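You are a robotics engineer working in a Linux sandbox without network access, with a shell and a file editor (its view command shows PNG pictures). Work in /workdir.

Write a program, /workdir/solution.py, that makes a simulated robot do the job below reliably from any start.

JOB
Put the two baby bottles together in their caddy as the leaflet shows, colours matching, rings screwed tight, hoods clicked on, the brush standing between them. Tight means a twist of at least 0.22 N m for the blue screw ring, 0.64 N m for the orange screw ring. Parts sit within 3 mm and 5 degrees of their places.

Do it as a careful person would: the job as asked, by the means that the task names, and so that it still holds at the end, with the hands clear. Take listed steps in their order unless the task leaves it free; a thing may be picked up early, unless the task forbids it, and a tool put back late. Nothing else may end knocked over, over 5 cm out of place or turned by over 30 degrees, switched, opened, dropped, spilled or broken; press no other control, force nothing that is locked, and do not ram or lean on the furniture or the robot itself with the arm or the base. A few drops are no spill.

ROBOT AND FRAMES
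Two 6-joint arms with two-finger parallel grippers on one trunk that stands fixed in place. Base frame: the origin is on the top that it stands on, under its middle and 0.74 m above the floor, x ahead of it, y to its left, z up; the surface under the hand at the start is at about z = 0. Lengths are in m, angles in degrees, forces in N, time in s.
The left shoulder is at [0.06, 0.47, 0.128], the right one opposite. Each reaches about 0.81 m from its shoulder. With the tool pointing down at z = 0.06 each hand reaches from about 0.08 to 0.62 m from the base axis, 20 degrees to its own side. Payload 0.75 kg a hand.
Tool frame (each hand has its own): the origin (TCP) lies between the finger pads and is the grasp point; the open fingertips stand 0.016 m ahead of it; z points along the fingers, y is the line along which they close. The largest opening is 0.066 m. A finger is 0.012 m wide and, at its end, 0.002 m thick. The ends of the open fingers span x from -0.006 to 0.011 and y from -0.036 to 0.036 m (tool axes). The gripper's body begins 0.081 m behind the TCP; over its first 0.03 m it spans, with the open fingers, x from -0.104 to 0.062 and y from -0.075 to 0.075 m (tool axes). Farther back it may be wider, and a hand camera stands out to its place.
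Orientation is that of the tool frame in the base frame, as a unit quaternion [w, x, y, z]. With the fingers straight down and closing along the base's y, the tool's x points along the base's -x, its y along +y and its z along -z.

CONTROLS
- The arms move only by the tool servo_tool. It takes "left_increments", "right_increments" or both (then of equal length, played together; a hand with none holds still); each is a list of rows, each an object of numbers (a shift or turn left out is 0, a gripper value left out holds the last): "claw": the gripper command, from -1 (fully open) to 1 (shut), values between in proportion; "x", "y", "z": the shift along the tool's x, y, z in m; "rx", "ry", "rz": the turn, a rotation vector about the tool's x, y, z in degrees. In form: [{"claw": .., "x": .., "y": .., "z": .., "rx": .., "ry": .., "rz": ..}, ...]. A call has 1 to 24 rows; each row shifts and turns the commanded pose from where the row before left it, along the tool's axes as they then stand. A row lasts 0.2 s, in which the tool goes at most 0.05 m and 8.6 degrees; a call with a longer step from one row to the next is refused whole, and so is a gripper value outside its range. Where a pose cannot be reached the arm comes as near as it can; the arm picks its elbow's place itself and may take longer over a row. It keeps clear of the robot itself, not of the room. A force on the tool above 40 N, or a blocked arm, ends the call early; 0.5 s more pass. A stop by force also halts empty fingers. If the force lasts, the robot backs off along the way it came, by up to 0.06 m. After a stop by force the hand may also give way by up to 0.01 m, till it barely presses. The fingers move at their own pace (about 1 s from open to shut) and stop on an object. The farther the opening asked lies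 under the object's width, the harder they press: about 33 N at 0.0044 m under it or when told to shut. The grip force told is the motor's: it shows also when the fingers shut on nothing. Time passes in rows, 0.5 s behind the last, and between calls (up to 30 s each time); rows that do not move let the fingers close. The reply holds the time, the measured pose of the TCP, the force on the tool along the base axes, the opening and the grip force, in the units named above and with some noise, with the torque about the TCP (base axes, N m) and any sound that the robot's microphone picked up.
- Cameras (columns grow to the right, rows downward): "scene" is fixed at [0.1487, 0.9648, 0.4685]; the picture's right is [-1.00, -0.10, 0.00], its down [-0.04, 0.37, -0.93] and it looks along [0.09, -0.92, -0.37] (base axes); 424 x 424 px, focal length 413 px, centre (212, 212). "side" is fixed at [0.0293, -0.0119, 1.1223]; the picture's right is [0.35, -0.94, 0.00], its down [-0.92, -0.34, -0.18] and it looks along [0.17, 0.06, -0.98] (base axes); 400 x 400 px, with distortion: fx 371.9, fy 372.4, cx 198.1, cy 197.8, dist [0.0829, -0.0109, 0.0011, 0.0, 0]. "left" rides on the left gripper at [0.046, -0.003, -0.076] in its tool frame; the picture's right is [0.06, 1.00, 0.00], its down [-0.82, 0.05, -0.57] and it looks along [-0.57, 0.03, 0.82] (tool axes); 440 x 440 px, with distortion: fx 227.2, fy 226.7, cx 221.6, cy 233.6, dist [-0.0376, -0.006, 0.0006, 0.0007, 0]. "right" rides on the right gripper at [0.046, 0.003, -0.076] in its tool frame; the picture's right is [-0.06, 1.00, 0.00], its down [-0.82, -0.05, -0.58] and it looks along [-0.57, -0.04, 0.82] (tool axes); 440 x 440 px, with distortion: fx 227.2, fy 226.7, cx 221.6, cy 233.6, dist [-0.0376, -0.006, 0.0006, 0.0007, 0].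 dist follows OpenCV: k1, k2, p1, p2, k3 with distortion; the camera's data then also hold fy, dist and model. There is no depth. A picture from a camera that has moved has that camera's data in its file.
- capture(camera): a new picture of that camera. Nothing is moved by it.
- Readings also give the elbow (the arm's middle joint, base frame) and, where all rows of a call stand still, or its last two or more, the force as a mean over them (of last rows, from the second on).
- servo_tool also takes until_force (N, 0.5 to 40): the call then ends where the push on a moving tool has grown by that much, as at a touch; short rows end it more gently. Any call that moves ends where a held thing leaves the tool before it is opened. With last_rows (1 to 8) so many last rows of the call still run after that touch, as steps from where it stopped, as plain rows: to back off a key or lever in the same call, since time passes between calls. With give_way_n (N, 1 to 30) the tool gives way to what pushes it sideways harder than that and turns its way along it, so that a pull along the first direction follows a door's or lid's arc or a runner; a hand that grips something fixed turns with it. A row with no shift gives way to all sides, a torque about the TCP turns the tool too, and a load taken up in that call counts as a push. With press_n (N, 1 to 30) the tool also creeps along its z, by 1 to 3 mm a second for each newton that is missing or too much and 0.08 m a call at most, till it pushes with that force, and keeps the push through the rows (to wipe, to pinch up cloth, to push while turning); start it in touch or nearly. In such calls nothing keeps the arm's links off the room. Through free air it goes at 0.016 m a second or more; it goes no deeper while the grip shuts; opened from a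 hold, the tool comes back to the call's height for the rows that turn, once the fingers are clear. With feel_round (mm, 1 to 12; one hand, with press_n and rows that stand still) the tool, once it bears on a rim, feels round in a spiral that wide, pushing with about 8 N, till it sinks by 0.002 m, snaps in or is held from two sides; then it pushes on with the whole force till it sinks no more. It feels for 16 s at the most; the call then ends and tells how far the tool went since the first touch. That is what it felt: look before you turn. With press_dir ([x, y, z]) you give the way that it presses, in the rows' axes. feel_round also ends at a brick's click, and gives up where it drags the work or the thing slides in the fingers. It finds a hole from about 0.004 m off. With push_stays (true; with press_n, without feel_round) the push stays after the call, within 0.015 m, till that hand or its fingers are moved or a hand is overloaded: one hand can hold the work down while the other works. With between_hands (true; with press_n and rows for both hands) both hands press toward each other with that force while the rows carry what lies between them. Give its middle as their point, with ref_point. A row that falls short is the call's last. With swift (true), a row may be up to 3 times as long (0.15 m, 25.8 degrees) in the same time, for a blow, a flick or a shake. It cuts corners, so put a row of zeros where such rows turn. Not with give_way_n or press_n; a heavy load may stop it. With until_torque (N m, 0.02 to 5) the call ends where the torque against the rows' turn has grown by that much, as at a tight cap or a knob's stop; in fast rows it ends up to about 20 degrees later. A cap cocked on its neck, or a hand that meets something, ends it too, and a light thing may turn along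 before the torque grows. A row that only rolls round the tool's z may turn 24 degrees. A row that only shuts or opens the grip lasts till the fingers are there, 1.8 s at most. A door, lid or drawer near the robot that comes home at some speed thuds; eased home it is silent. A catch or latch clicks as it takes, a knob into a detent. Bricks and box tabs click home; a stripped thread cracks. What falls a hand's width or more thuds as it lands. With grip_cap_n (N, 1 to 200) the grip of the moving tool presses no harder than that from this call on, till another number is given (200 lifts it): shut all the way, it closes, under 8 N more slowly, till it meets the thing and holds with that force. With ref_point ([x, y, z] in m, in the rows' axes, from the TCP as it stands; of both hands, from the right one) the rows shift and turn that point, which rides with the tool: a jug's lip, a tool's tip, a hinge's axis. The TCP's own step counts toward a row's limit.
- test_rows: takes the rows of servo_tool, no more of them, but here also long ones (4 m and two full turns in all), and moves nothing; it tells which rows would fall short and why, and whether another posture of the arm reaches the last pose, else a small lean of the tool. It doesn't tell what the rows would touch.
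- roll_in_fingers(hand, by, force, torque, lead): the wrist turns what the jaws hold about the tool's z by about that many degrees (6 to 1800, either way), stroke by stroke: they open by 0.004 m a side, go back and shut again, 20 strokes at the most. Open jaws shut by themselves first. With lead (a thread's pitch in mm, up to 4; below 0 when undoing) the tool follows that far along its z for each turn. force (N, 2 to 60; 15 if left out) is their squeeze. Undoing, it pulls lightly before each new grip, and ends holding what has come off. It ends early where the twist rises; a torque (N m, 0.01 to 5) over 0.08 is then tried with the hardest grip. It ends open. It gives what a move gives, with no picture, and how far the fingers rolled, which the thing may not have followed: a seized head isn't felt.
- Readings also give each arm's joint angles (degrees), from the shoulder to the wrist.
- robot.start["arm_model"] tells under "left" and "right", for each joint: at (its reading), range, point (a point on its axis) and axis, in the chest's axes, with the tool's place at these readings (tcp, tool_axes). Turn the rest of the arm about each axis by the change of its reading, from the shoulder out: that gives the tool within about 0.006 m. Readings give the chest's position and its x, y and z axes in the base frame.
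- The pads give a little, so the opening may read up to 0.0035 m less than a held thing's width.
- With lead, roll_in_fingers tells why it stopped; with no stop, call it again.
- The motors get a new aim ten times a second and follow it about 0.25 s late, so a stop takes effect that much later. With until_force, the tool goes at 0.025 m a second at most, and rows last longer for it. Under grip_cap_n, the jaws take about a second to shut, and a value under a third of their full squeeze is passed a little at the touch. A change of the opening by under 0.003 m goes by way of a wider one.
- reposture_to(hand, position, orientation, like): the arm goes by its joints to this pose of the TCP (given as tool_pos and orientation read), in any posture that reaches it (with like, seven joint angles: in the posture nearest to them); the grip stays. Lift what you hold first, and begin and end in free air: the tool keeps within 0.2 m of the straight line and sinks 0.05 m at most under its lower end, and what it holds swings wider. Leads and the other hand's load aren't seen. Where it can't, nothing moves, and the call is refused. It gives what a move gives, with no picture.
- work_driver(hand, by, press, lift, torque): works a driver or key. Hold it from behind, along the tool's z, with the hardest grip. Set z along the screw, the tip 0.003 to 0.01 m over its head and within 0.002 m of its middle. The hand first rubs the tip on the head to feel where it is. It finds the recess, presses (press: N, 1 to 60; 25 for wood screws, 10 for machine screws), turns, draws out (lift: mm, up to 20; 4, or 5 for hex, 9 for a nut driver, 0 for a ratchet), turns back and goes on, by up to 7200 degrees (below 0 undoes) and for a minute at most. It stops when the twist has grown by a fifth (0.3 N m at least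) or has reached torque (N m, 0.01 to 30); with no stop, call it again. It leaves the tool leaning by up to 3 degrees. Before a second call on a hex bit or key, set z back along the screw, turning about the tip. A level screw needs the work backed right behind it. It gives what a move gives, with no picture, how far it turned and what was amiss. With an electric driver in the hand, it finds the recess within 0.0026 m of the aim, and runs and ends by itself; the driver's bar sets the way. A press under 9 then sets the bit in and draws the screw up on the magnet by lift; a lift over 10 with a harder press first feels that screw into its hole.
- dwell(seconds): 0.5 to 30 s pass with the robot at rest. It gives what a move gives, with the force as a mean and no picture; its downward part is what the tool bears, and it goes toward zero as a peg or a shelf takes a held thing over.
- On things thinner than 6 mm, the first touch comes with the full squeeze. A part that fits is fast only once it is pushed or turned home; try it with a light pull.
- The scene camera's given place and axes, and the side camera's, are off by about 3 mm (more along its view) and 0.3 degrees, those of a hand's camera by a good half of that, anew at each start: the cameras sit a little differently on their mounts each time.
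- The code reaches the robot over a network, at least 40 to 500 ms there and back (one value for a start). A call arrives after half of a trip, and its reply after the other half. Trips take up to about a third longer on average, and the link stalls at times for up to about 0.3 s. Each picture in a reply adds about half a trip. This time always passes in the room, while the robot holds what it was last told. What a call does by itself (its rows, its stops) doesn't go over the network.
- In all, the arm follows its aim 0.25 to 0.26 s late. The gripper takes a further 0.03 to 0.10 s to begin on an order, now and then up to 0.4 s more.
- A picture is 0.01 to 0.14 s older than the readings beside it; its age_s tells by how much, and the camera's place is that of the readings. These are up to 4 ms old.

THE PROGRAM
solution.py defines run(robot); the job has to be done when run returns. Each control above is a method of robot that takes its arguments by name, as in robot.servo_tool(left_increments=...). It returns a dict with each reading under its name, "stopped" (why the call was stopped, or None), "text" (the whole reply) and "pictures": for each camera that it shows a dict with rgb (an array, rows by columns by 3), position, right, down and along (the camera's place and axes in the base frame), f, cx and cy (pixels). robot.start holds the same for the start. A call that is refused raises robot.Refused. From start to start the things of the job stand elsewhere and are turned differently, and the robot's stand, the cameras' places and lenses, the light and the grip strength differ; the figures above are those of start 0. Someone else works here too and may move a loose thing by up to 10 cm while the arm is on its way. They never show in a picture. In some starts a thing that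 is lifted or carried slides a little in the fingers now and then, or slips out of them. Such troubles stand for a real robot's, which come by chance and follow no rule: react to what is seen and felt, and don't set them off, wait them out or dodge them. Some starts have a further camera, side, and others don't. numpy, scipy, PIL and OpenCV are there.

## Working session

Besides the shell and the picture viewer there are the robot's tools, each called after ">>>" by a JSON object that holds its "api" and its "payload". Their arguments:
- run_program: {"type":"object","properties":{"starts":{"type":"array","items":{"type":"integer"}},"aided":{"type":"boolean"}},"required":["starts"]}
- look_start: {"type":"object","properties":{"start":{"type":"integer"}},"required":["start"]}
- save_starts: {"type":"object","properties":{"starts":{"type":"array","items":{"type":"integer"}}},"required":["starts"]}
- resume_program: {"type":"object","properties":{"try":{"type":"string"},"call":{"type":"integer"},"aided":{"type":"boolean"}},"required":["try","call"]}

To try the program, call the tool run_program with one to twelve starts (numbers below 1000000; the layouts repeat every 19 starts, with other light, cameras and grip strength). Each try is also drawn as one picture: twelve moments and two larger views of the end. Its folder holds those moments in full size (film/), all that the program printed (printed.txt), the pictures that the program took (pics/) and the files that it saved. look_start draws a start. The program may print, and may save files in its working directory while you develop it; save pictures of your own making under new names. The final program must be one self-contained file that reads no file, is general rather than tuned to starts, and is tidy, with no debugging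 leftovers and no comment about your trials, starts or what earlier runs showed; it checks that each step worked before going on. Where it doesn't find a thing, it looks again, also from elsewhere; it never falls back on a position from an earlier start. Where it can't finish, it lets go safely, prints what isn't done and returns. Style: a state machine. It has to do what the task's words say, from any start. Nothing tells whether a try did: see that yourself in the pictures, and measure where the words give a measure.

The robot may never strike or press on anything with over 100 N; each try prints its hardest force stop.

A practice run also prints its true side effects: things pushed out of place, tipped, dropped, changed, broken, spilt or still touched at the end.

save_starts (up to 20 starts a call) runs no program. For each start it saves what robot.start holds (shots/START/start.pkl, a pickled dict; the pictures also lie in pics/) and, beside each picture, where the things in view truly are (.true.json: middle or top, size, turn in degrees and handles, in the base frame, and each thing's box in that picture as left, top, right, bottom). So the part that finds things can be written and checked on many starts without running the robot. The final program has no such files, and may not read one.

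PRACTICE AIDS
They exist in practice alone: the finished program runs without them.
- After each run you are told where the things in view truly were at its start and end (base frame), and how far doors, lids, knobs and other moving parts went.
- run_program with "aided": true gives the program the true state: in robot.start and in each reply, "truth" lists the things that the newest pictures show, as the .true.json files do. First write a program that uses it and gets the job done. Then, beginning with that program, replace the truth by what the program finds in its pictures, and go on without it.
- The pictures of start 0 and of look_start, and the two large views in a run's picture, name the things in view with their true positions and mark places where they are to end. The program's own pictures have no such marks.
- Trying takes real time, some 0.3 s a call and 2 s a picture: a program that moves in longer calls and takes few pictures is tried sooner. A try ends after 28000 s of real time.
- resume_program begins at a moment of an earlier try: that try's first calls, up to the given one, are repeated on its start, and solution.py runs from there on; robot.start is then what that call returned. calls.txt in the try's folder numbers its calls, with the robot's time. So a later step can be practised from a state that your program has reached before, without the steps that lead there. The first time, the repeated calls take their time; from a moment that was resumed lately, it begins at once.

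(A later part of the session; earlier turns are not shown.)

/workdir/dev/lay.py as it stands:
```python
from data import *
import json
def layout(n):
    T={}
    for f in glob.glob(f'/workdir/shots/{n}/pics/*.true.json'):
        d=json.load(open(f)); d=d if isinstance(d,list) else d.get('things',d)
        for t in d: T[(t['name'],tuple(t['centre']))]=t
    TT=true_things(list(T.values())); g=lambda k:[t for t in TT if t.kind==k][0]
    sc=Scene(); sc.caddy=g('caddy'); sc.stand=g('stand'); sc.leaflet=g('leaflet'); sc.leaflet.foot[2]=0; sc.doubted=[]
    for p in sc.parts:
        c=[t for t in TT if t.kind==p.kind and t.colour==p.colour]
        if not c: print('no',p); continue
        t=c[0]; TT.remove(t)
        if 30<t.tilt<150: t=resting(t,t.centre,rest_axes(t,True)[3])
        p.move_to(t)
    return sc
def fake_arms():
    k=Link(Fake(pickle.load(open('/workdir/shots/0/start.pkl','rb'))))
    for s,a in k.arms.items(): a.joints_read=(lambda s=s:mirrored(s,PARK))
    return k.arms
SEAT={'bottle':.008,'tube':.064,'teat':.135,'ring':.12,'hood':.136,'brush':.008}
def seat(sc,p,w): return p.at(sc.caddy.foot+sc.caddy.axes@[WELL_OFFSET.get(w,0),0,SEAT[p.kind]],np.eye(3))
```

```bash
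cd /workdir; cat src/g_find.py src/h_scene.py
```

```text
ON_TABLE = np.array([0.02, 0.02, 1e-5, 1e-4, 1e-4, 0.4])
ABOUT_ON_TABLE = np.array([0.02, 0.02, 0.001, 0.006, 0.006, 0.4])
LOOSELY = np.array([0.01, 0.01, 0.006, 0.05, 0.05, 0.05])
IN_HAND = np.array([0.002, 0.0005, 0.002, 0.005, 0.04, 0.005])
SURELY_HELD = 0.3
PROBE_HEIGHTS = (0.013, 0.03, 0.064, 0.092)
ALL_WAYS = [np.sqrt(1 - z * z) * flat(2.4 * i) + z * UP for i, z in enumerate(np.linspace(1, -1, 80))]


def outline_in(view, thing, solids, spacing):
    """The visible outline of a thing: its points, their pixels and the directions out of it."""
    scale = norm(thing.middle - view.eye) / view.focal[0]
    points, normals = thing.shape.outline((view.eye - thing.foot) @ thing.axes, spacing * scale)
    points, normals = points @ thing.axes.T + thing.foot, normals @ thing.axes.T
    if not len(points):
        return points, np.zeros((0, 2)), np.zeros((0, 2))
    pixels, across = view.edge_lines(points, unit(cross(points - view.eye, normals)), normals)
    seen = np.flatnonzero((sample(view.open, pixels) > 0.99) & ~solids.hide(view.eye, points + 0.001 * normals))
    seen = seen[np.unique(pixels[seen] // spacing @ [1, 1000], return_index=True)[1]]
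    return points[seen], pixels[seen], across[seen]


def best_views(views, point, count):
    """The nearest views that have the point in the open."""
    showing = [view for view in views if sample(view.open, view.project(point + 0.02 * STAR)).mean() > 0.4]
    return sorted(showing, key=lambda view: norm(view.eye - point))[:count]


def slid_into_colour(thing, views, solids, reach, count=5, directions=np.eye(3)[:2]):
    """Slides a thing along some directions until its outline best encloses its colour; with a score."""
    shifts = np.mgrid[(slice(-count, count + 1),) * len(directions)].reshape(len(directions), -1).T * reach / count
    total, number = np.zeros(len(shifts)), np.zeros(len(shifts))
    for view in views:
        scale = norm(thing.middle - view.eye) / view.focal[0]
        points, pixels, across = outline_in(view, thing, solids, max(3.0, 0.005 / scale))
        if len(points):
            moves = view.project(points + 0.004 * directions[:, None]) - pixels
            pixels, gap = pixels + np.tensordot(shifts / 0.004, moves, 1), across * max(2.0, 0.7 * reach / count / scale)
            colour = view.colour(thing.colour)
            total += (sample(colour, pixels - gap) - sample(colour, pixels + gap)).sum(1)
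            number += len(points)
    scores = total / (number + 10)
    return thing.at(thing.foot + shifts[scores.argmax()] @ directions), scores.max()


def colour_edges(view, colour, pixels, across, reach):
    """For each pixel: the offset to the colour's edge, how clear it is, and how well its sides match."""
    steps = np.arange(-reach - 3, reach + 3.01, 0.5)
    spots = pixels[:, None] + steps[:, None] * across[:, None]
    along = across[:, None, ::-1] * [1, -1]
    tints = sum(sample(view.tints, spots + shift * along) for shift in (-1, 0, 1)) / 3
    match, steps = sample(view.colour(colour), spots), steps[6:-6]
    change = norm(tints[:, 8:-4] - tints[:, 4:-8]) * (sample(view.open, spots[:, 10:-2]) > 0.99)
    fitting = (0.1 + 0.9 * match[:, 2:-10]) * (1 - 0.7 * match[:, 12:])
    peaks = np.pad((change[:, 1:-1] >= change[:, :-2]) & (change[:, 1:-1] > change[:, 2:]), ((0, 0), (1, 1)))
    merit = peaks * fitting * np.minimum(change, 10 + 0.2 * change)
    best = np.clip(np.argmax(merit * np.exp(-0.5 * (steps / (1.2 * reach)) ** 2), 1), 1, len(steps) - 2)
    rows = np.arange(len(pixels))
    a, b, c = (change[rows, best + i] for i in (-1, 0, 1))
    offsets = steps[best] + 0.5 * np.clip(0.5 * (a - c) / np.minimum(a - 2 * b + c, -1e-6), -1, 1)
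    return offsets, np.clip(merit[rows, best] / 6 - 0.15, 0, 1), np.minimum(1.6 * fitting[rows, best], 1)


def fitted(thing, views, solids, spread, reaches=(4, 2.5, 2, 2), frame=np.eye(3)):
    """Fits a thing's outline to the edges in the views, shifting and turning it within the spread.

    Returns it with its support: the share of its visible outline that lies on an edge.
    """
    x, pivot, start, support = np.zeros(6), thing.middle, thing, 0.0
    for reach in reaches:
        H, g, hits, shown = np.diag(spread ** -2.0), x / spread ** 2, 0.0, 12
        for view in views:
            points, pixels, across = outline_in(view, thing, solids, 2.0)
            if len(points) < 5:
                continue
            offsets, clear, matching = colour_edges(view, thing.colour, pixels, across, reach)
            blur = max(0.7, 0.0005 * view.focal[0] / norm(thing.middle - view.eye))
            pull = np.sum((view.project(points + 1e-5 * np.eye(3)[:, None]) - pixels) * across, -1).T / 1e-5
            J = np.hstack([pull @ frame, cross(points - thing.middle, pull) @ frame])
            weight = 0.3 * clear / ((reach / 4) ** 2 + offsets ** 2)
            H, g = H + J.T * weight @ J, g - J.T * weight @ offsets
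            hits, shown = hits + np.sum(clear * matching * np.exp(-0.5 * (offsets / blur) ** 2)), shown + len(points)
        x, support = x - np.linalg.solve(H, g), hits / shown
        swing = turn(frame @ x[3:])
        thing = start.at(pivot + frame @ x[:3] + swing @ (start.foot - pivot), swing @ start.axes)
    return thing, support


def colour_spots(colour, views, centre, reach, solids=None, heights=PROBE_HEIGHTS, cell=0.006):
    """Places on the table above which most of the views see a colour, the likeliest first."""
    low, high = np.maximum(centre[:2] - reach, [-0.1, -0.6]), np.minimum(centre[:2] + reach, [0.7, 0.6])
    spots = []
    for height in heights:
        grid = np.moveaxis(np.mgrid[low[0]:high[0]:cell, low[1]:high[1]:cell, height:1:1][..., 0], 0, -1)
        votes, voters = np.zeros(grid.shape[:2], np.float32), np.full(grid.shape[:2], 0.02 * len(views) ** 1.5, np.float32)
        for view in views:
            pixels, weight = view.project(grid), np.minimum(0.4 / norm(grid - view.eye), 1.3) ** 2
            votes += weight * sample(view.colour(colour), pixels)
            voters += weight * sample(view.open, pixels)
        share = cv2.GaussianBlur(votes / voters, (0, 0), 0.009 / cell) - cv2.GaussianBlur(votes / voters, (0, 0), 0.045 / cell)
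        peaks = (share == cv2.dilate(share, np.ones((7, 7)))) & (share > 0.12)
        spots += zip(share[peaks], grid[peaks])
    distinct = []
    for _, spot in sorted(spots, key=lambda s: -s[0]):
        if all(norm(spot[:2] - other[:2]) > 0.018 for other in distinct) and (solids is None or solids.distance(spot[None])[0] > 0):
            distinct.append(spot)
    return distinct


def resting(part, spot, axis):
    """The part at rest on the table with its middle above the spot."""
    foot = spot - axis * part.shape.height / 2
    return part.at(np.r_[foot[:2], part.shape.lowest(axis)], aligning(UP, axis))


def rest_axes(part, fallen):
    """The directions that a part's axis can have on the table."""
    if not fallen:
        return [UP]
    (r0, h0), (r1, h1) = part.shape.profile[list(part.shape.lying)]
    rise = np.arctan2(r1 - r0, h1 - h0)
    return [-UP] * (part.kind != "brush") + [np.cos(rise) * flat(a) + np.sin(rise) * UP for a in np.arange(0, 360, 20) * DEG]


def guesses_at(part, spot, fallen):
    """The poses worth trying for a part at a spot, each with the freedom it has."""
    guesses = [(resting(part, spot, axis), ON_TABLE) for axis in rest_axes(part, fallen)]
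    if part.kind == "tube" and not fallen:
        guesses.append((part.at(np.r_[spot[:2], 0.011]), LOOSELY))
    if part.kind == "brush" and not fallen:
        guesses = [(part.at(np.r_[spot[:2], 0.006]), ON_TABLE)]
    return guesses


def best_fit(guesses, views, solids, reach=0.024):
    """The best of some guessed poses of a thing after fitting it, with its support."""
    views = best_views(views, guesses[0][0].middle, 8)
    rough = [(*slid_into_colour(thing, views[:5], solids, reach), spread) for thing, spread in guesses]
    best = None, 0.0
    for thing, score, spread in sorted(rough, key=lambda r: -r[1])[:3]:
        if score > 0.12:
            for finer in (reach, reach, reach / 6) if thing.kind == "stand" else (reach / 6,):
                thing, _ = slid_into_colour(thing, views, solids, finer, 4)
            best = max(best, fitted(thing, views, solids, spread), key=lambda fit: fit[1])
    return best


def askew_fit(part, spot, views, solids):
    """Fits a part near a spot that may lean or lie on other things in any way; with its support."""
    views = best_views(views, spot, 8)

    def tried(middle, axes, reach, count):
        poses = [part.at(middle - axis * part.shape.height / 2, aligning(UP, axis)) for axis in axes]
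        return sorted((slid_into_colour(pose, views[:4], solids, reach, count, np.eye(3)) for pose in poses), key=lambda r: -r[1])
    best = None, 0.0
    for pose, score in tried(spot, ALL_WAYS, 0.032, 4)[:4]:
        for step in (0.2, 0.1, 0.05) * int(score > 0.1):
            nearby = [pose.axis] + [unit(pose.axis + step * pose.axes @ flat(a)) for a in np.arange(6) * np.pi / 3]
            pose, score = tried(pose.middle, nearby, 0.06 * step, 3)[0]
        best = max(best, fitted(pose, views, solids, LOOSELY), key=lambda fit: fit[1])
    return best


def held_fit(part, view, solids):
    """Fits a part between the fingers, where it may have slid or swung; with its support."""
    p, R = view.tool
    downward = R @ (-R[2] * [1, 0, 1])
    slid = [fitted(part.at(part.foot + by * downward), [view], solids, IN_HAND, (6, 4, 2.5, 2), R) for by in (0, 0.003, 0.006, 0.009)]
    best = max(slid, key=lambda fit: fit[1] + 0.08 * (fit is slid[0]))
    if best[1] < SURELY_HELD:
        swings = [turn(R[:, 1] * angle) for angle in np.arange(-40, 41, 10) * DEG]
        rough = [slid_into_colour(part.at(p + swing @ (part.foot - p), swing @ part.axes), [view], solids, 0.014, 7, R.T[::2]) for swing in swings]
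        for pose, _ in sorted(rough, key=lambda r: -r[1])[:3]:
            pose, support = fitted(pose, [view], solids, 2 * IN_HAND, (8, 6, 4, 2.5, 2), R)
            best = (pose, support) if support > max(best[1] + 0.05, SURELY_HELD + 0.15) else best
    return best


PART_COLOURS = {"bottle": ("blue", "orange"), "tube": ("green", "green"), "teat": ("cream", "cream"),
                "ring": ("blue", "orange"), "hood": ("blue", "orange"), "brush": ("purple",)}
PRINTS = {"blue": np.array([0.045, -0.073, 0.044]), "orange": np.array([0.156, -0.073, 0.044])}
PRINT_FACING = np.array([0, -np.sin(60 * DEG), np.cos(60 * DEG)])
TABLE_MIDDLE = np.array([0.25, 0.0, 0.0])
GONE, FOUND, LIKELY, CERTAIN = 0.18, 0.33, 0.48, 0.62
SLOTS = [(kind, well) for kind in ("bottle", "tube", "teat", "ring", "hood") for well in WELL_OFFSET] + [("brush", None)]
SEAT_HEIGHT = {"bottle": 0.008, "tube": 0.064, "teat": 0.135, "ring": 0.120, "hood": 0.136, "brush": 0.008}
NECK_HEIGHT = 0.13


class Scene:
    """What is known to stand where. A part in doubt keeps its last place as an obstacle."""

    def __init__(self):
        self.caddy, self.stand, self.leaflet = None, None, None
        self.parts = [Thing(kind, colour) for kind, colours in PART_COLOURS.items() for colour in colours]
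        self.doubted, self.seated, self.caddy_lost = list(self.parts), {}, False

    @property
    def loose(self):
        return [part for part in self.parts if part not in self.seated.values()]

    @property
    def known(self):
        return not self.doubted and not self.caddy_lost and self.stand is not None and self.leaflet is not None

    def things(self, *without):
        known = [self.caddy, self.stand, self.leaflet, *self.parts]
        return [t for t in known if t is not None and t.foot is not None and t not in without]

    def solids(self, *without):
        return Solids(FIXTURES + self.things(*without))

    def around(self, pose, part):
        """The things that a hand must keep clear of at a part: not those that it sits on."""
        return self.things(part, *(t for t in self.seated.values() if norm((t.middle - pose.middle)[:2]) < 0.03))

    def seat(self, slot, part):
        """The pose of a part in its slot: over the well's middle, or over the part that goes before it."""
        kind, well = slot
        centre = self.caddy.foot + self.caddy.axes[:, 0] * WELL_OFFSET.get(well, 0)
        for under in SLOTS[:SLOTS.index(slot)]:
            if under[1] == well:
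                centre = self.seated[under].centre_at(NECK_HEIGHT)
        return part.at(np.r_[centre[:2], SEAT_HEIGHT[kind]], np.eye(3))

    def part_for(self, slot):
        """A loose part for a slot; of two that are alike, the one that lies more toward that well."""
        kind, well = slot
        fitting = [part for part in self.loose if part.kind == kind and (part.colour == well or part.colour not in WELL_OFFSET)]
        toward = self.caddy.axes[:, 0] * WELL_OFFSET.get(well, 0)
        return max(fitting, key=lambda part: np.inf if part in self.doubted else part.middle @ toward)

    def doubt(self, part):
        self.seated = {slot: other for slot, other in self.seated.items() if other is not part}
        self.doubted = [other for other in self.doubted if other is not part] + [part]

    def track_caddy(self, views):
        """Fits the caddy again, with what it holds, and notes if it is not where it should be seen."""
        caddy, fitting, in_sight = tracked_caddy(self.caddy, views, self.solids(self.caddy))
        self.caddy_lost = in_sight >= 60 and fitting < 0.3 * in_sight
        if self.caddy_lost:
            caddy, fitting, in_sight = tracked_caddy(sought_caddy(self.caddy, views), views, self.solids(self.caddy, *self.seated.values()))
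        if fitting > max(60, 0.4 * in_sight):
            swing, self.caddy_lost = caddy.axes @ self.caddy.axes.T, False
            for part in self.seated.values():
                part.move_to(part.at(caddy.foot + swing @ (part.foot - self.caddy.foot), swing @ part.axes))
            self.caddy.move_to(caddy)

    def find_stand(self, views):
        stand, solids = Thing("stand", "wood"), self.solids(self.stand)
        fits = [best_fit([(stand.at(spot * [1, 1, 0], about_z(a)), ON_TABLE) for a in np.arange(0, 180, 12) * DEG], views, solids, 0.03)
                for spot in colour_spots("wood", views, TABLE_MIDDLE, 0.6, solids, (0.04,))[:4]]
        stand, support = max(fits, key=lambda fit: fit[1], default=(None, 0))
        self.stand = stand if support > FOUND else self.stand

    def find_leaflet(self, views):
        """Places the leaflet by the two large discs that are printed on it."""
        solids, discs = self.solids(self.leaflet), []
        spread = np.array([0.02, 0.02, 0.003, 0.02, 0.02, 0.3])
        for colour, place in PRINTS.items():
            fits = [best_fit([(Thing("print", colour, spot, aligning(UP, about_z(a) @ PRINT_FACING)), spread)
                              for a in np.arange(-120, -59, 15) * DEG], views, solids)
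                    for spot in colour_spots(colour, views, TABLE_MIDDLE + [0.4, 0, 0], 0.35, solids, (place[2],))[:4]]
            discs.append([fit for fit in fits if fit[1] > 0.2])
        spacing = norm(PRINTS["orange"] - PRINTS["blue"])
        pairs = [(a + b, one.foot, other.foot) for one, a in discs[0] for other, b in discs[1]
                 if abs(norm(one.foot - other.foot) - spacing) < 0.006]
        if pairs:
            _, blue, orange = max(pairs, key=lambda pair: pair[0])
            axes = about_z(np.arctan2(*(orange - blue)[1::-1]))
            self.leaflet = Thing("leaflet", foot=(blue - axes @ PRINTS["blue"]) * [1, 1, 0], axes=axes)

    def freedom(self, part):
        """A part that rests on the table can only slide and spin."""
        if part.kind == "brush" and part.axis[2] > 0.9:
            return np.array([0.02, 0.02, 0.0005, 0.03, 0.03, 0.03])
        resting_level = min(abs(part.axis[2] - axis[2]) for axis in [UP] + rest_axes(part, True)[:2]) < 0.002 + 0.03 * norm(part.axis[:2])
        return ABOUT_ON_TABLE if resting_level and abs(part.foot[2] - part.shape.lowest(part.axis)) < 0.003 else LOOSELY

    def in_seat(self, slot, part, views):
        """Looks for a part at its seat and notes where it is. Returns whether it sits right, or None if it is not there."""
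        seat, solids = self.seat(slot, part), self.solids(part)
        pose, support = best_fit([(seat, LOOSELY)], views, solids, 0.008)
        if support < FOUND:
            return None
        level, level_support = fitted(seat.at(np.r_[pose.middle[:2], seat.foot[2]]), views, solids, ABOUT_ON_TABLE)
        flush = level_support > 0.85 * support or (abs(pose.middle[2] - seat.middle[2]) < 0.0025 and angle_between(pose.axis, UP) < 4 * DEG)
        part.move_to(seat.at(np.r_[level.middle[:2], seat.foot[2]]) if flush else pose)
        if flush and norm(part.foot - seat.foot) < (0.003 if part.kind == "teat" else 0.005):
            self.seated[slot] = part
        return slot in self.seated

    def confirm(self, part, views):
        """Fits a part again where it was; returns whether it is still there."""
        pose, support = best_fit([(part, self.freedom(part))], views, self.solids(part), 0.012)
        if support > FOUND:
            ray = unit(pose.middle - views[0].eye)
            range_unsure = len(views) == 1 and abs(ray[2]) < 0.6
            part.move_to(pose.at(pose.foot - range_unsure * ray * (ray @ (pose.middle - part.middle))))
        return support > FOUND

    def search(self, views):
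        """Looks for the parts in doubt: first for standing ones, then for fallen ones, last for those that lie askew."""
        for colour in dict.fromkeys(part.colour for part in self.doubted):
            holder = self.stand if colour == "purple" else None
            spots, fits = colour_spots(colour, views, TABLE_MIDDLE, 0.6, self.solids(*self.doubted, holder))[:9], []
            for fallen, spot in itertools.product((False, True), spots):
                if self.solids(*self.doubted, holder).distance(spot[None])[0] > 0:
                    fits += [best_fit(guesses_at(part, spot, fallen), views, self.solids(*self.doubted)) for part in self.wanted(colour)]
                    self.accept(fits, CERTAIN)
            self.accept(fits, LIKELY)
            if self.wanted(colour):
                solids = self.solids(*self.doubted)
                for spot in colour_spots(colour, views, TABLE_MIDDLE, 0.45, solids, np.arange(0.015, 0.2, 0.025))[:5]:
                    askew = [askew_fit(part, spot, views, solids) for part in self.wanted(colour)]
                    fits += [(pose, support - (0.05 if self.leans(pose) else 0.15)) for pose, support in askew if pose]
            self.accept(fits, FOUND)

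    def wanted(self, colour):
        """The parts of a colour that are in doubt, one of each kind."""
        return list({part.kind: part for part in self.doubted if part.colour == colour}.values())

    def accept(self, fits, enough):
        """Gives the well supported poses to the parts in doubt that were nearest to them."""
        for pose, support in sorted(fits, key=lambda fit: -fit[1]):
            takers = [part for part in self.doubted if support > enough and (part.kind, part.colour) == (pose.kind, pose.colour)]
            if takers and self.has_room(pose):
                taker = min(takers, key=lambda part: 1.0 if part.foot is None else norm(part.middle - pose.middle))
                taker.move_to(pose)
                self.doubted.remove(taker)

    def gap_around(self, pose, *without):
        balls = placed(pose.shape.balls, pose.foot, pose.axes)
        return (self.solids(*self.doubted, *without).distance(balls[:, :3]) - balls[:, 3]).min()

    def leans(self, pose):
        return self.gap_around(pose) < 0.006

    def has_room(self, pose):
        """Whether a part could be there without reaching into the table or into something solid."""
        hollow = [self.caddy, *self.seated.values()] if pose.middle[2] > CADDY_TOP else []
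        hollow += [self.stand] * (pose.kind == "brush")
        copies = [part for part in self.seated.values() if part.colour == pose.colour and norm(part.middle - pose.middle) < 0.025]
        return pose.foot[2] - pose.shape.lowest(pose.axis) > -0.004 and not copies and self.gap_around(pose, *hollow) > -0.009

    def review(self, views):
        """Fits the parts that could have been pushed; doubts those that are not where they should be seen."""
        tops = {well: part for (_, well), part in sorted(self.seated.items(), key=lambda item: SLOTS.index(item[0]))}
        for part in self.loose + [part for part in tops.values() if part.kind in ("tube", "teat")]:
            if part not in self.doubted:
                near, solids = best_views(views, part.middle, 8), self.solids(part)
                pose, support = fitted(part, near, solids, self.freedom(part), (3, 2, 2))
                if support > FOUND and part in self.loose:
                    part.move_to(pose)
                if support < GONE and sum(len(outline_in(view, part, solids, 2.0)[0]) for view in near) > 80:
                    self.doubt(part)

    def take_stock(self, views):
        """Finds what is missing in the views; returns whether everything is known."""
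        if not self.stand or fitted(self.stand, best_views(views, self.stand.middle, 8), self.solids(self.stand), ON_TABLE)[1] < GONE:
            self.find_stand(views)
        if not self.leaflet:
            self.find_leaflet(views)
        self.search(views)
        missing = len(self.doubted)
        self.review(views)
        if len(self.doubted) > missing:
            self.search(views)
        return self.known
```

```bash
cd /workdir; cat src/i_grip.py src/j_crew.py; cat dev/debug.py dev/mk.sh dev/build.sh
```

```text
# --------------------------------------------------------------------------------------- grips

PAD = np.array([0.002, 0.0, 0.010])
IN_VIEW = np.array([-0.04, 0.0, 0.06])
SPIN_STEP = 15 * DEG
TILTS = np.array([0, *(sign * tilt for tilt in (10, 20, 30, 45, 60, 75, 90, 105, 120, 135, 150, 165) for sign in (1, -1)), 180]) * DEG
UPRIGHT_TILTS = np.array([0, 10, 20, 30, 40, 50]) * DEG
PARK = np.array([0, -25, 95, 0, 100, 0]) * DEG
HOVER = 0.075
PITCH_COST = 80 * DEG
AWKWARD = 6.0
LEAST_ROOM = 0.14
# Where a part is gripped: its width there, and how near its foot the fingers may come.
GRIP_SITE = {"bottle": (0.0432, 0.103), "tube": (0.042, 0.0635), "teat": (0.0336, 0.0055), "ring": (0.0554, 0.004),
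             "hood": (0.056, 0.008), "brush": (0.0152, 0.098)}
TURNING_SITES = {"bottle": [(0.0542, 0.015), (0.0542, 0.06)], "tube": [(0.0076, 0.008), (0.0076, 0.035)],
                 "brush": [(0.0152, 0.005), (0.0152, 0.05)]}
HOLDING_SITE = (0.0542, 0.057)

Station = collections.namedtuple("Station", "cost side grip way path")


class Grip:
    """How a hand holds a part: the part's pose in the tool frame, and its width between the fingers."""

    def __init__(self, part, width, lowest, tilt, pad=PAD):
        axes = facing(0, tilt).T
        height = lowest + max(0.016 - pad[2], 0) * max(np.cos(tilt), 0) + 0.008 * abs(np.sin(tilt))
        self.held, self.width, self.tilt = part.at(pad - height * axes[:, 2], axes), width, tilt
        self.opening = min(width + 0.014, FULL_GAP) if width else 0.0

    def suits_hand(self):
        balls = hand_balls(self.width)
        gaps = Solids([self.held]).distance(balls[:, :3]) - balls[:, 3]
        return gaps[:-2 * len(FINGER_BALLS)].min() > 0.004 and gaps.min() > -0.003

    def tool_near(self, pose, R):
        """The tool's pose, with axes as near to R as may be, when the part has this pose."""
        R = aligning(R @ self.held.axis, pose.axis) @ R
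        p = pose.foot - R @ self.held.foot
        fingers = placed(hand_balls(self.opening)[-2 * len(FINGER_BALLS):], p, R)
        return p + UP * np.clip(0.003 - np.min(fingers[:, 2] - fingers[:, 3]), 0, 0.004), R

    def tools_around(self, pose):
        """The tool's poses all around the part, clockwise."""
        leaning = norm(pose.axis[:2]) > 0.2
        axes = about_z(np.arctan2(pose.axis[1], pose.axis[0]) * leaning) @ about_y(angle_between(pose.axis, UP))
        return [self.tool_near(pose, axes @ about_z(-spin) @ self.held.axes.T) for spin in np.arange(0, 2 * np.pi, SPIN_STEP)]

    def part_at(self, p, R):
        return self.held.at(p + R @ self.held.foot, R @ self.held.axes)

    def take(self, pose, p, R):
        """Notes where the part lies in the hand."""
        self.held = pose.at(R.T @ (pose.foot - p), R.T @ pose.axes)

    def centre(self):
        """Closing fingers bring the part midway between them."""
        axis = self.held.axis
        self.held = self.held.at(self.held.foot * [1, 0, 1], aligning(axis, unit(axis * [1, 0, 1])) @ self.held.axes)


def strain(path):
    """A cost for postures near the end of a joint's range, of the arm's reach or of the wrist's bend."""
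    if not all(within_limits(q, 2 * DEG) and outreach(q) > 0.1 for q in path) or np.abs(path - path[0]).max() > 50 * DEG:
        return np.inf
    spare = np.minimum(path - JOINT_LOW, JOINT_HIGH - path)
    spare[:, 4] = np.minimum(spare[:, 4], np.abs(path[:, 4]) - STRAIGHT_WRIST)
    return np.square(np.maximum(1 - spare / (np.array([20, 15, 30, 25, 15, 25]) * DEG), 0)).sum(1).max() + 0.2 * (path[0, 4] < 0)


def from_above(p, R):
    return [p, p + 0.4 * HOVER * UP, p + HOVER * UP]


def from_behind(p, R):
    back = p - 0.055 * R[:, 2]
    return [p, back, back + HOVER * UP]


def in_the_air(p, R):
    return [p]


def cheapest(stations):
    return min(filter(None, stations), key=lambda station: station.cost, default=None)


def longest_run(stations):
    """The longest row of neighbouring stations that an arm can pass through in one go."""
    runs = [[]]
    for station in stations * 2:
        if not station or (runs[-1] and np.abs(station.path[0] - runs[-1][-1].path[0]).max() > 40 * DEG):
            runs.append([])
        runs[-1] += [station] if station else []
    return max(runs, key=len)


class Planner:
    """Chooses arms, grips and postures, away from the stations at which a step has failed."""

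    def __init__(self, arms, scene):
        self.arms, self.scene, self.failed = arms, scene, []

    def stations(self, side, grip, pose, things, way=from_above, other=None, least_room=LEAST_ROOM):
        """The ways in which an arm can get at a part in this pose; None stands for each that fails."""
        chain, hand = self.arms[side].chain, hand_balls(grip.opening)
        other = mirrored(OTHER[side], PARK) if other is None else other
        space = Space(chain, hand, things, arm_balls(self.arms[OTHER[side]].chain, other, hand_balls(FULL_GAP)))
        margins = np.full(LINKS + len(hand), 0.03)
        margins[FINGERS] = 0.014

        def station(p, R):
            height = (hand[:, :3] @ R[2] + p[2] - hand[:, 3]) / margins[LINKS:]
            palm_height = height[:-2 * len(FINGER_BALLS)]
            if height.min() < least_room or palm_height.min() < least_room + 0.15:
                return None
            path = [chain.posture(point, R) for point in way(p, R)]
            if any(q is None for q in path):
                return None
            path = min(np.array(path), np.array([flipped(q) for q in path]), key=strain)
            if strain(path) == np.inf:
                return None
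            room = np.r_[space.gaps(path).min(0) / margins, palm_height]
            if room.min() < least_room:
                return None
            cost = np.sum(np.maximum(1 - room, 0) ** 3) + strain(path) + angle_between(R[:, 2], -UP) / PITCH_COST
            cost += sum(np.exp(-(travel(path[0], bad.path[0]) / 0.12) ** 2) for bad in self.failed if bad.side == side)
            return Station(cost, side, grip, way, path)
        return [station(p, R) for p, R in grip.tools_around(pose)]

    def reachable(self, side, grip, pose, part, way=from_above, least_room=LEAST_ROOM):
        """The stations at which an arm gets at a part in this pose."""
        things = self.scene.things() if way is in_the_air else self.scene.around(pose, part)
        return list(filter(None, self.stations(side, grip, pose, things, way, least_room=least_room)))

    def nearest(self, stations, start=None):
        """The best of some stations, with the cost of getting there added; or None."""
        return cheapest(s._replace(cost=s.cost + 0.4 * travel(self.arms[s.side].q if start is None else start, s.path[-1])) for s in stations)

    def transfer(self, holds, source, target, reachable):
        """The best station to pick a part up at, with a hold that can also put it down; with the whole cost."""
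        best = None
        for side, grip in holds:
            least = sum(abs(angle_between(pose.axis, UP) - abs(grip.tilt)) for pose in (source, target)) / PITCH_COST
            pick = (not best or least < best.cost) and self.nearest(reachable(side, grip, source))
            place = pick and self.nearest(reachable(side, grip, target), pick.path[-1])
            best = cheapest([best, place and pick._replace(cost=pick.cost + place.cost)])
        return best

    def rests(self, part):
        """Poses for a part on free spots of the table, the handiest first."""
        spots = TABLE_SPOTS[(TABLE_SPOTS[:, 0] > 0.1) & (np.abs(TABLE_SPOTS[:, 1]) < 0.38)]
        room = np.minimum(self.scene.solids(part).distance(spots + 0.015 * UP), 0.1)
        chosen = []
        for i in np.argsort(0.15 * norm(spots - TABLE_MIDDLE) - room):
            if room[i] > part.shape.height / 2 + 0.015 and len(chosen) < 5 and all(norm(spots[i] - spot) > 0.1 for spot in chosen):
                chosen.append(spots[i])
        ends = [end for end in (UP, -UP) if part.kind != "brush" and (part.axis[2] < -0.9 if end[2] < 0 else part.kind != "tube")]
        return [resting(part, spot, axis) for spot in chosen for axis in ends + rest_axes(part, True)[1::2]]

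    def fetching(self, part, target):
        """Where to pick a part up and where to take it: to its target, or else to a free spot for a better grip."""
        def holds_at(site):
            grips = [Grip(part, *site, tilt) for tilt in TILTS]
            return [(side, grip) for grip in grips if grip.suits_hand() for side in SIDES]
        reachable = functools.cache(lambda side, grip, pose: self.reachable(side, grip, pose, part))
        holds = holds_at(GRIP_SITE[part.kind])
        direct = self.transfer(holds, part, target, reachable)
        if direct and direct.cost < AWKWARD:
            return direct, target
        others = [hold for site in TURNING_SITES.get(part.kind, []) for hold in holds_at(site)]
        firsts, seconds = ([hold for hold in some if reachable(*hold, pose)] for some, pose in ((holds + others, part), (holds, target)))
        options = [(direct.cost, direct, target)] if direct else []
        for rest in self.rests(part):
            first = self.transfer(firsts, part, rest, reachable)
            second = first and self.transfer(seconds, rest, target, reachable)
            options += [(first.cost + (second.cost if second else 3 * AWKWARD), first, rest)] if first else []
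            if sum(cost < 3 * AWKWARD for cost, *_ in options) > 8:
                break
        return min(options, key=lambda option: option[0], default=(0, None, None))[1:]

    def upright_stations(self, part, site, pad=PAD, way=from_above, sides=SIDES):
        """All stations at a standing part, for the least tilts that have any."""
        found = []
        for tilt in UPRIGHT_TILTS:
            if not found or tilt / PITCH_COST < cheapest(found).cost:
                grip = Grip(part, *site, tilt, pad)
                found += [station for side in sides for station in self.reachable(side, grip, part, part, way)]
        if not found:
            raise Trouble(f"no arm can get at the {part}")
        return found

    def viewpoints(self, part, side):
        """Postures from which an arm sees a part from near by, and from two directions if it can."""
        top = part.middle + UP * min(part.shape.height * abs(part.axis[2]) / 2, 0.04)
        found = self.upright_stations(part.at(top, np.eye(3)), (FULL_GAP, 0.0), IN_VIEW, in_the_air, [side])
        first = self.nearest(found).path[0]
        ahead = self.arms[side].chain.pose(first)[1][:, 0]
        others = [s for s in found if angle_between(self.arms[side].chain.pose(s.path[0])[1][:, 0], ahead) > 70 * DEG]
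        return [first, self.nearest(others, first).path[0]] if others else [first]

    def stroke(self, ring, side, wanted, other=None):
        """The best row of stations along which an arm can turn a ring, with its cost."""
        best = np.inf, []
        for tilt in UPRIGHT_TILTS:
            grip = Grip(ring, *GRIP_SITE["ring"], tilt, PAD * [0, 0, 1])
            run = longest_run(self.stations(side, grip, ring, self.scene.around(ring, ring), other=other))
            count = min(len(run), int(wanted / SPIN_STEP) + 1)
            for part in (run[i:i + count] for i in range(len(run) - count + 1) if count > 1):
                cost = np.mean([station.cost for station in part]) + wanted / SPIN_STEP / (count - 1) / 2
                best = min(best, (cost, part), key=lambda option: option[0])
        return best

    def running_down(self, ring):
        _, stroke = min((self.stroke(ring, side, 300 * DEG) for side in SIDES), key=lambda option: option[0])
        if not stroke:
            raise Trouble(f"no arm can turn the {ring}")
        return stroke

    def tightening(self, bottle, ring):
        """A station for one arm to hold the bottle from the side, and a stroke for the other."""
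        grip, options = Grip(bottle, *HOLDING_SITE, 90 * DEG, np.array([0, 0, 0.004])), []
        for side in SIDES:
            for hold in sorted(self.reachable(side, grip, bottle, bottle, from_behind), key=lambda s: s.cost)[:3]:
                cost, stroke = self.stroke(ring, OTHER[side], 45 * DEG, hold.path[0])
                options += [(hold.cost + cost, hold, stroke)] * bool(stroke)
        if not options:
            raise Trouble(f"the arms cannot hold the {bottle} and turn its ring")
        return min(options, key=lambda option: option[0])[1:]


# ------------------------------------------------------------------------------- moves and looks

GUARD = 12
EMPTY = 0.003
SURVEY = np.array([[3, -35, 132, -48, 71, 62], [-5, -14, 110, -40, 107, 127], [-10, 0, 86, -2, 103, 80],
                   [-63, 32, 29, 11, 114, 92], [-92, -52, 121, 24, 116, 19], [-95, 4, 84, 25, 94, 7],
                   [-80, 20, 50, -1, 102, -130], [-67, -40, 108, -6, 92, -89]]) * DEG
SURVEY_CHANGES = np.array([[0, 0, 0, 0, 0, 0], [8, -3, 0, 0, -8, 25], [-6, -3, 0, 8, 3, -25]]) * DEG
# Until the things are found, the arms keep out of all the room that they might take up.
SHAPES["unseen"] = Block(560, [(-600, 0), (600, 0), (600, 165), (-600, 165)])
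UNSEEN = [Thing("unseen", foot=TABLE_MIDDLE),
          *(Thing("leaflet", foot=np.array([0.47, y, 0.0]), axes=about_z(-90 * DEG)) for y in (-0.2, 0.2))]


class Crew:
    """The two arms at work in the scene: travelling, looking, closing in on a part and backing off."""

    def __init__(self, robot):
        self.link = Link(robot)
        self.arms, self.scene = self.link.arms, Scene()
        self.grey = {side: np.zeros(2) for side in SIDES}
        self.engaged = {}

    def look(self, arm):
        picture = self.link.call("capture", camera=arm.side)["pictures"][arm.side]
        view = View(picture, arm.side, arm.joints_read(), arm.gap, arm.errors)
        view.grey = self.grey[arm.side]
        return view

    def go(self, arm, goal, carried=None, grip=None, unseen=()):
        """Takes an arm, and what it carries, along a free way to a posture."""
        other, hand = self.arms[OTHER[arm.side]], hand_balls(arm.gap)
        if other.side not in self.engaged and not self.is_parked(other) and not np.array_equal(goal, mirrored(arm.side, PARK)):
            self.park(other, unseen)
        if carried:
            hand = np.vstack([hand, placed(carried.shape.balls, grip.held.foot, grip.held.axes)])
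        things = self.scene.things(carried) + list(unseen)
        way = Space(arm.chain, hand, things, arm_balls(other.chain, other.q, hand_balls(other.gap))).route(arm.q, goal)
        if way is None:
            raise Trouble(f"the {arm.side} arm finds no free way")
        arm.travel(way)

    def is_parked(self, arm):
        return np.abs(arm.q - mirrored(arm.side, PARK)).max() < 5 * DEG

    def park(self, arm, unseen=()):
        if not self.is_parked(arm):
            self.go(arm, mirrored(arm.side, PARK), unseen=unseen)

    def tour(self, arm, round_number):
        """Pictures of the whole table from above; each round looks from slightly different places."""
        arm.set_gap(FULL_GAP)
        views = []
        for q in SURVEY + SURVEY_CHANGES[round_number % len(SURVEY_CHANGES)]:
            self.go(arm, mirrored(arm.side, q), unseen=UNSEEN if self.scene.leaflet is None else ())
            views.append(self.look(arm))
        self.grey[arm.side][:] = np.median(np.vstack([view.table_chroma() for view in views]), 0)
        return views

    def views_from(self, arm, postures):
        arm.set_gap(FULL_GAP)
        views = []
        for q in postures:
            self.go(arm, q)
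            views.append(self.look(arm))
        return views

    def arrive(self, station):
        """Brings an arm to the outer end of a station's way."""
        arm = self.arms[station.side]
        arm.set_gap(station.grip.opening)
        self.go(arm, station.path[-1])
        return arm

    def close_in(self, station, pose):
        """Moves the open hand along the station's way until its fingers are around the part."""
        arm = self.arms[station.side]
        self.engaged[arm.side] = station
        p, R = station.grip.tool_near(pose, arm.chain.pose(station.path[0])[1])
        near = station.way(p, R)[1]
        arm.settle(np.r_[near[:2], arm.pose[0][2]], R, across=0.004, along=0.02, point=PAD, tries=2)
        arm.slide(near, R)
        arm.settle(near, R, across=0.0018, along=0.005, point=PAD)
        if arm.slide(p, R, step=0.01, until_force=GUARD):
            raise Trouble(f"the {arm.side} hand touched something beside the {pose}")
        arm.settle(p, R, across=0.0012, along=0.0013, point=PAD)

    def back_off(self, arm):
        """Lets go and leaves along the way that the hand came."""
        station = self.engaged.pop(arm.side, None)
        if station:
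            arm.relax()
            if arm.gap > EMPTY:
                arm.set_gap(max(station.grip.opening, arm.gap_asked or 0))
            p, R = arm.pose
            for point in station.way(p, R)[1:] if station.way is from_behind else [p + HOVER * UP]:
                arm.reach_for(point, R)


# ===== development appendix =====
import pickle, sys, time, traceback, copy
class _Log:
    def __init__(s, robot):
        s._r = robot; s.start = robot.start; s.Refused = robot.Refused; s.log = []; s.n = 0; s.pics = 0; s.truth = {}; s.last_truth = []; s.spent = [0, 0]; s.known = []
    def __getattr__(s, n):
        f = getattr(s._r, n)
        def g(**k):
            t0 = time.time(); r = f(**k); s.n += 1; s.spent[n == 'capture'] += time.time() - t0
            slim = {a: b for a, b in r.items() if a != 'pictures'}
            if n == 'capture':
                s.pics += 1
                pic = dict(r['pictures'][k['camera']]); pic['rgb'] = cv2.imencode('.png', pic['rgb'])[1]; slim['pic'] = pic
                s.last_truth = r.get('truth', [])
            s.log.append((n, k, slim))
            if r.get('stopped'): _say('   STOP', s.n, r['stopped'][:110])
            for l in r['text'].splitlines():
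                if l.startswith('heard') or 'out of reach' in l: _say('   ', s.n, l[:150])
            return r
        return g
_CAP = 3000; _TROUBLES = 7; _out = None; _notes = []; _J = None
def _say(*a): print(*a, file=_out, flush=True)
def _mm(v): return np.round(np.asarray(v) * 1000, 1).tolist()
_NAME = {'bottle': 'feeding', 'tube': 'tube', 'teat': 'bottle teat', 'ring': 'ring', 'hood': 'hood', 'brush': 'brush', 'caddy': 'caddy'}
def _true(part):
    c = [t for t in _J.crew.link.robot.last_truth if _NAME[part.kind] in t['name'] and 'stand' not in t['name'] and (part.colour not in WELL_OFFSET or part.colour in t['name'])]
    return min(c, key=lambda t: norm(np.array(t['centre']) - part.middle)) if c else None
def _cmp(part):
    t = _true(part); tilt = angle_between(part.axis, UP) / DEG
    if t is None: return 'tilt %.1f' % tilt
    g = _J.gauge; c = g[1] @ (np.array(t['centre']) - g[0]) + g[2]
    return 'err %s tilt %.1f/%s' % (_mm(part.middle - c), tilt, t['tilt'])
def _note(kind, views, **k):
    _notes.append(dict(kind=kind, views=[v.ref for v in views], truth=_J.crew.link.robot.last_truth, gauge=_J.gauge, things=copy.deepcopy([(t.kind, t.colour, t.foot, t.axes) for t in _J.scene.things()]), **k))
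def _pose(t): return (t.kind, t.colour, t.foot.copy(), t.axes.copy())
def _patch():
    look = Crew.look
    def look2(s, arm):
        v = look(s, arm); v.ref = (len(s.link.robot.log) - 1, arm.side, v.joints, arm.gap, arm.errors.copy(), v.grey); return v
    Crew.look = look2
    hf = held_fit
    def hf2(part, view, solids):
        pose, sup = hf(part, view, solids); R = view.tool[1]
        _say('    held pic', _J.crew.link.robot.pics, 'sup %.2f' % sup, 'shift', _mm(R.T @ (pose.middle - part.middle)), 'swing %.1f' % (turn_of(pose.axes @ part.axes.T) @ R[:, 1] / DEG), 'gap', view.ref[3], _cmp(pose))
        _note('held', [view], part=_pose(part), fit=_pose(pose)); return pose, sup
    globals()['held_fit'] = hf2
    bf = best_fit
    def bf2(guesses, views, solids, reach=0.024):
        pose, sup = bf(guesses, views, solids, reach); who = sys._getframe(1).f_code.co_name
        if reach < 0.02 and len(guesses) == 1:
            part = guesses[0][0]
            _say('    %s pic' % who, _J.crew.link.robot.pics, 'sup %.2f' % sup, *(('shift', _mm(pose.middle - part.middle), _cmp(pose)) if pose else ()))
            _note(who, views, part=_pose(part), fit=pose and _pose(pose))
        return pose, sup
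    globals()['best_fit'] = bf2
    tc = tracked_caddy
    def tc2(caddy, views, solids):
        c, f, n = tc(caddy, views, solids)
        _say('    caddy %d/%d' % (f, n), _mm(c.foot - caddy.foot)[:2], '%.2f' % (turn_of(c.axes @ caddy.axes.T)[2] / DEG)); return c, f, n
    globals()['tracked_caddy'] = tc2
    def state(name):
        f = getattr(Job, name)
        def g(s):
            rb = s.crew.link.robot; _say('%s  [call %d pic %d t=%.0f real %.0f]' % (name, rb.n, rb.pics, s.crew.link.state['time'], time.time() - s.t0), s.slot if name not in ('choose',) else '')
            if time.time() - s.t0 > _CAP or s.troubles > _TROUBLES: raise RuntimeError('development cap')
            try: r = f(s)
            except Trouble as t: _say('  TROUBLE', t); raise
            finally:
                if name == 'survey' and s.scene.caddy is not None:
                    T = [t for n, k, r_ in rb.log for t in r_.get('truth', []) if 'caddy' in t['name']]
                    if T: s.gauge = (np.array(T[-1]['centre']) * [1, 1, 0], np.eye(3), s.scene.caddy.foot.copy()); _say('  gauge', _mm(s.gauge[2] - s.gauge[0]))
            if name == 'choose' and r == s.approach: _say('  plan', s.part, s.station.side, 'tilt %.0f cost %.1f' % (s.station.grip.tilt / DEG, s.station.cost), 'seat' if s.to_seat else 'RELAY', _mm(s.part.middle))
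            if name == 'check_seat': _say('    seated off', _mm(s.part.foot - s.scene.seat(s.slot, s.part).foot), _cmp(s.part))
            if name == 'grasp': _say('    gap', s.arm.gap, 'foot in tool', _mm(s.station.grip.held.foot))
            return r
        g.__name__ = name; setattr(Job, name, g)
    for n in _STATES: state(n)
    sl = Arm.slide
    def sl2(s, p, R=None, step=0.02, **o):
        p0 = s.pose[0]; r = sl(s, p, R, step, **o)
        if step == 0.005: _say('    lowered', _mm(s.pose[0] - p0), 'left', _mm(s.pose[0][2] - p[2] - .004), 'foot off', _mm(_J.station.grip.part_at(*s.pose).foot - _J.target.foot), 'F', np.round(s.force, 1))
        return r
    Arm.slide = sl2
    tw = Arm.twist
    def tw2(s):
        o = s.link.arms[OTHER[s.side]]; _say('      twist', s.side, tw.fget(s), tw.fget(o), 'F', np.round(s.force, 1), np.round(o.force, 1), 'q5 %.0f' % (s.q[5] / DEG), 'tool', _mm(s.pose[0]), _mm(o.pose[0])); return tw.fget(s)
    Arm.twist = property(tw2)
_STATES = [n for n in 'begin survey search choose approach grasp carry put_down check_rest check_seat centre run_down tighten click inspect finish recover let_go'.split() if hasattr(Job, n)]
def run(robot):
    global _out, _J
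    _out = open('out.txt', 'w'); rb = _Log(robot); _patch(); _J = Job(rb); _J.t0 = time.time(); _J.gauge = (np.zeros(3), np.eye(3), np.zeros(3))
    if '_hook' in globals(): _hook(_J)
    try: _J.run()
    except Exception: traceback.print_exc(file=_out); traceback.print_exc()
    finally:
        _say('END calls', rb.n, 'pics', rb.pics, 'real %.0f' % (time.time() - _J.t0), 'cpu %.0f' % time.process_time(), 'moves/pics', np.round(rb.spent)); pickle.dump((rb.log, _notes), open('notes.pkl', 'wb'))
#!/bin/sh
# development build: sources + appendix (+ optional hook file)
sh /workdir/dev/build.sh; cat /workdir/dev/core.py /workdir/dev/debug.py "$@" > /workdir/solution.py
#!/bin/sh
cat /workdir/src/[a-z]_*.py > /workdir/dev/core.py
```

```bash
cd /workdir; export OMP_NUM_THREADS=1 OPENBLAS_NUM_THREADS=1; sh dev/mk.sh; cd dev; cat t31.py; cat smoke.py | head -150; time python3 t31.py 8 3 2>&1 | tail -20 | cut -c1-200
```

```text
from smoke import *
for n in map(int,sys.argv[1:]):
    b,j=make(n); state=j.choose
    try:
        while state:
            last=state.__name__; state=state()
        print(n,'ok',b.n,b.rows,pics[0])
    except Trouble as t:
        print(n,last,j.slot,t)
        import traceback; tb=t.__traceback__
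        while tb.tb_next: tb=tb.tb_next
        L=tb.tb_frame.f_locals
        if 'goal' in L:
            arm=L['arm']; print(arm.side,arm.q/DEG,L['goal']/DEG,L['other'].q/DEG,j.crew.engaged.keys()); print(arm.pose)
            S=Space(arm.chain,L['hand'],L['things'],arm_balls(L['other'].chain,L['other'].q,hand_balls(L['other'].gap)))
            g=S.gaps([arm.q,L['goal']],True); print(g.min(1)*1000,g.argmin(1),outreach(arm.q),outreach(L['goal']))
            pickle.dump((arm.side,arm.q,L['goal'],L['hand'],[(t.kind,t.colour,t.foot,t.axes) for t in L['things']],S.other),open(f'/workdir/v/route{n}.pkl','wb'))
"""Kinematic fake robot, faked vision: only catches python errors and planning failures."""
import sys, core
from lay import *
class Bot:
    class Refused(Exception): pass
    def __init__(s):
        s.q={d:mirrored(d,PARK)+USUAL_SAG for d in SIDES}; s.gap={d:.066 for d in SIDES}; s.n=0; s.job=None; s.tw=0; s.start=s.reply(); s.rows=0
    def reply(s,text=''):
        r={'stopped':None,'text':text,'time':s.n}
        for d in SIDES:
            q=s.q[d]-USUAL_SAG; p,R=Chain(d).pose(q)
            r.update({f'{d}_tool_pos':p,f'{d}_orientation':np.roll(Rotation.from_matrix(R).as_quat(),1),f'{d}_finger_gap':s.gap[d],f'{d}_ft_force':[0,0,0],f'{d}_ft_torque':[0,0,-s.tw],f'{d}_joint angles':np.insert(q*JOINT_SIGN[d]/DEG,2,0)})
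        return r
    def servo_tool(s,**k):
        s.n+=1
        d='left' if 'left_increments' in k else 'right'
        for row in k[d+'_increments']:
            s.rows+=1
            p,R=Chain(d).pose(s.q[d]); g=lambda *a:np.array([row.get(x,0) for x in a])
            q=Chain(d).posture(p+R@g('x','y','z'),R@turn(g('rx','ry','rz')*DEG),s.q[d][4]<0); assert q is not None; s.q[d]=q
            if 'claw' in row:
                s.gap[d]=(1-row['claw'])/2*.066
                if s.gap[d]==0: s.gap[d]=max(s.job.crew.engaged[d].grip.width-.001,0) if d in s.job.crew.engaged else 0
        s.tw+=.05*(len(s.job.crew.engaged)==2)
        return s.reply('heard: snap' if s.job.slot and s.job.slot[0]=='hood' and s.n%7==0 else '')
    def reposture_to(s,hand,position,orientation,like):
        s.n+=1; s.q[hand]=np.delete(like,2)*DEG*JOINT_SIGN[hand]; return s.reply()
class V:
    def __init__(s,arm): s.tool=arm.pose; s.eye=s.tool[0]
pics=[0]
def look(s,arm): pics[0]+=1; return V(arm)
Crew.look=look
core.best_fit=lambda g,v,so,reach=0:(g[0][0].at(g[0][0].foot),.9)
core.fitted=lambda t,*a,**k:(t.at(t.foot),.9)
core.held_fit=lambda t,*a,**k:(t.at(t.foot),.9)
core.best_views=lambda v,*a:v
core.tracked_caddy=lambda c,*a:(c.at(c.foot),300,300)
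def make(n):
    b=Bot(); j=Job(b); b.job=j; sc=layout(n); j.scene.__dict__.update(sc.__dict__); j.survey=j.choose; return b,j
if __name__=='__main__':
    for n in map(int,sys.argv[1:]):
        b,j=make(n); t=time.time(); pics[0]=0; j.run(); print(n,'calls',b.n,'rows',b.rows,'pics',pics[0],'troubles',j.troubles,'cpu %.0f'%(time.time()-t),flush=True)
8 ok 486 2336 65
3 ok 457 2283 131
real	0m42.571s
user	0m42.166s
sys	0m0.381s
```

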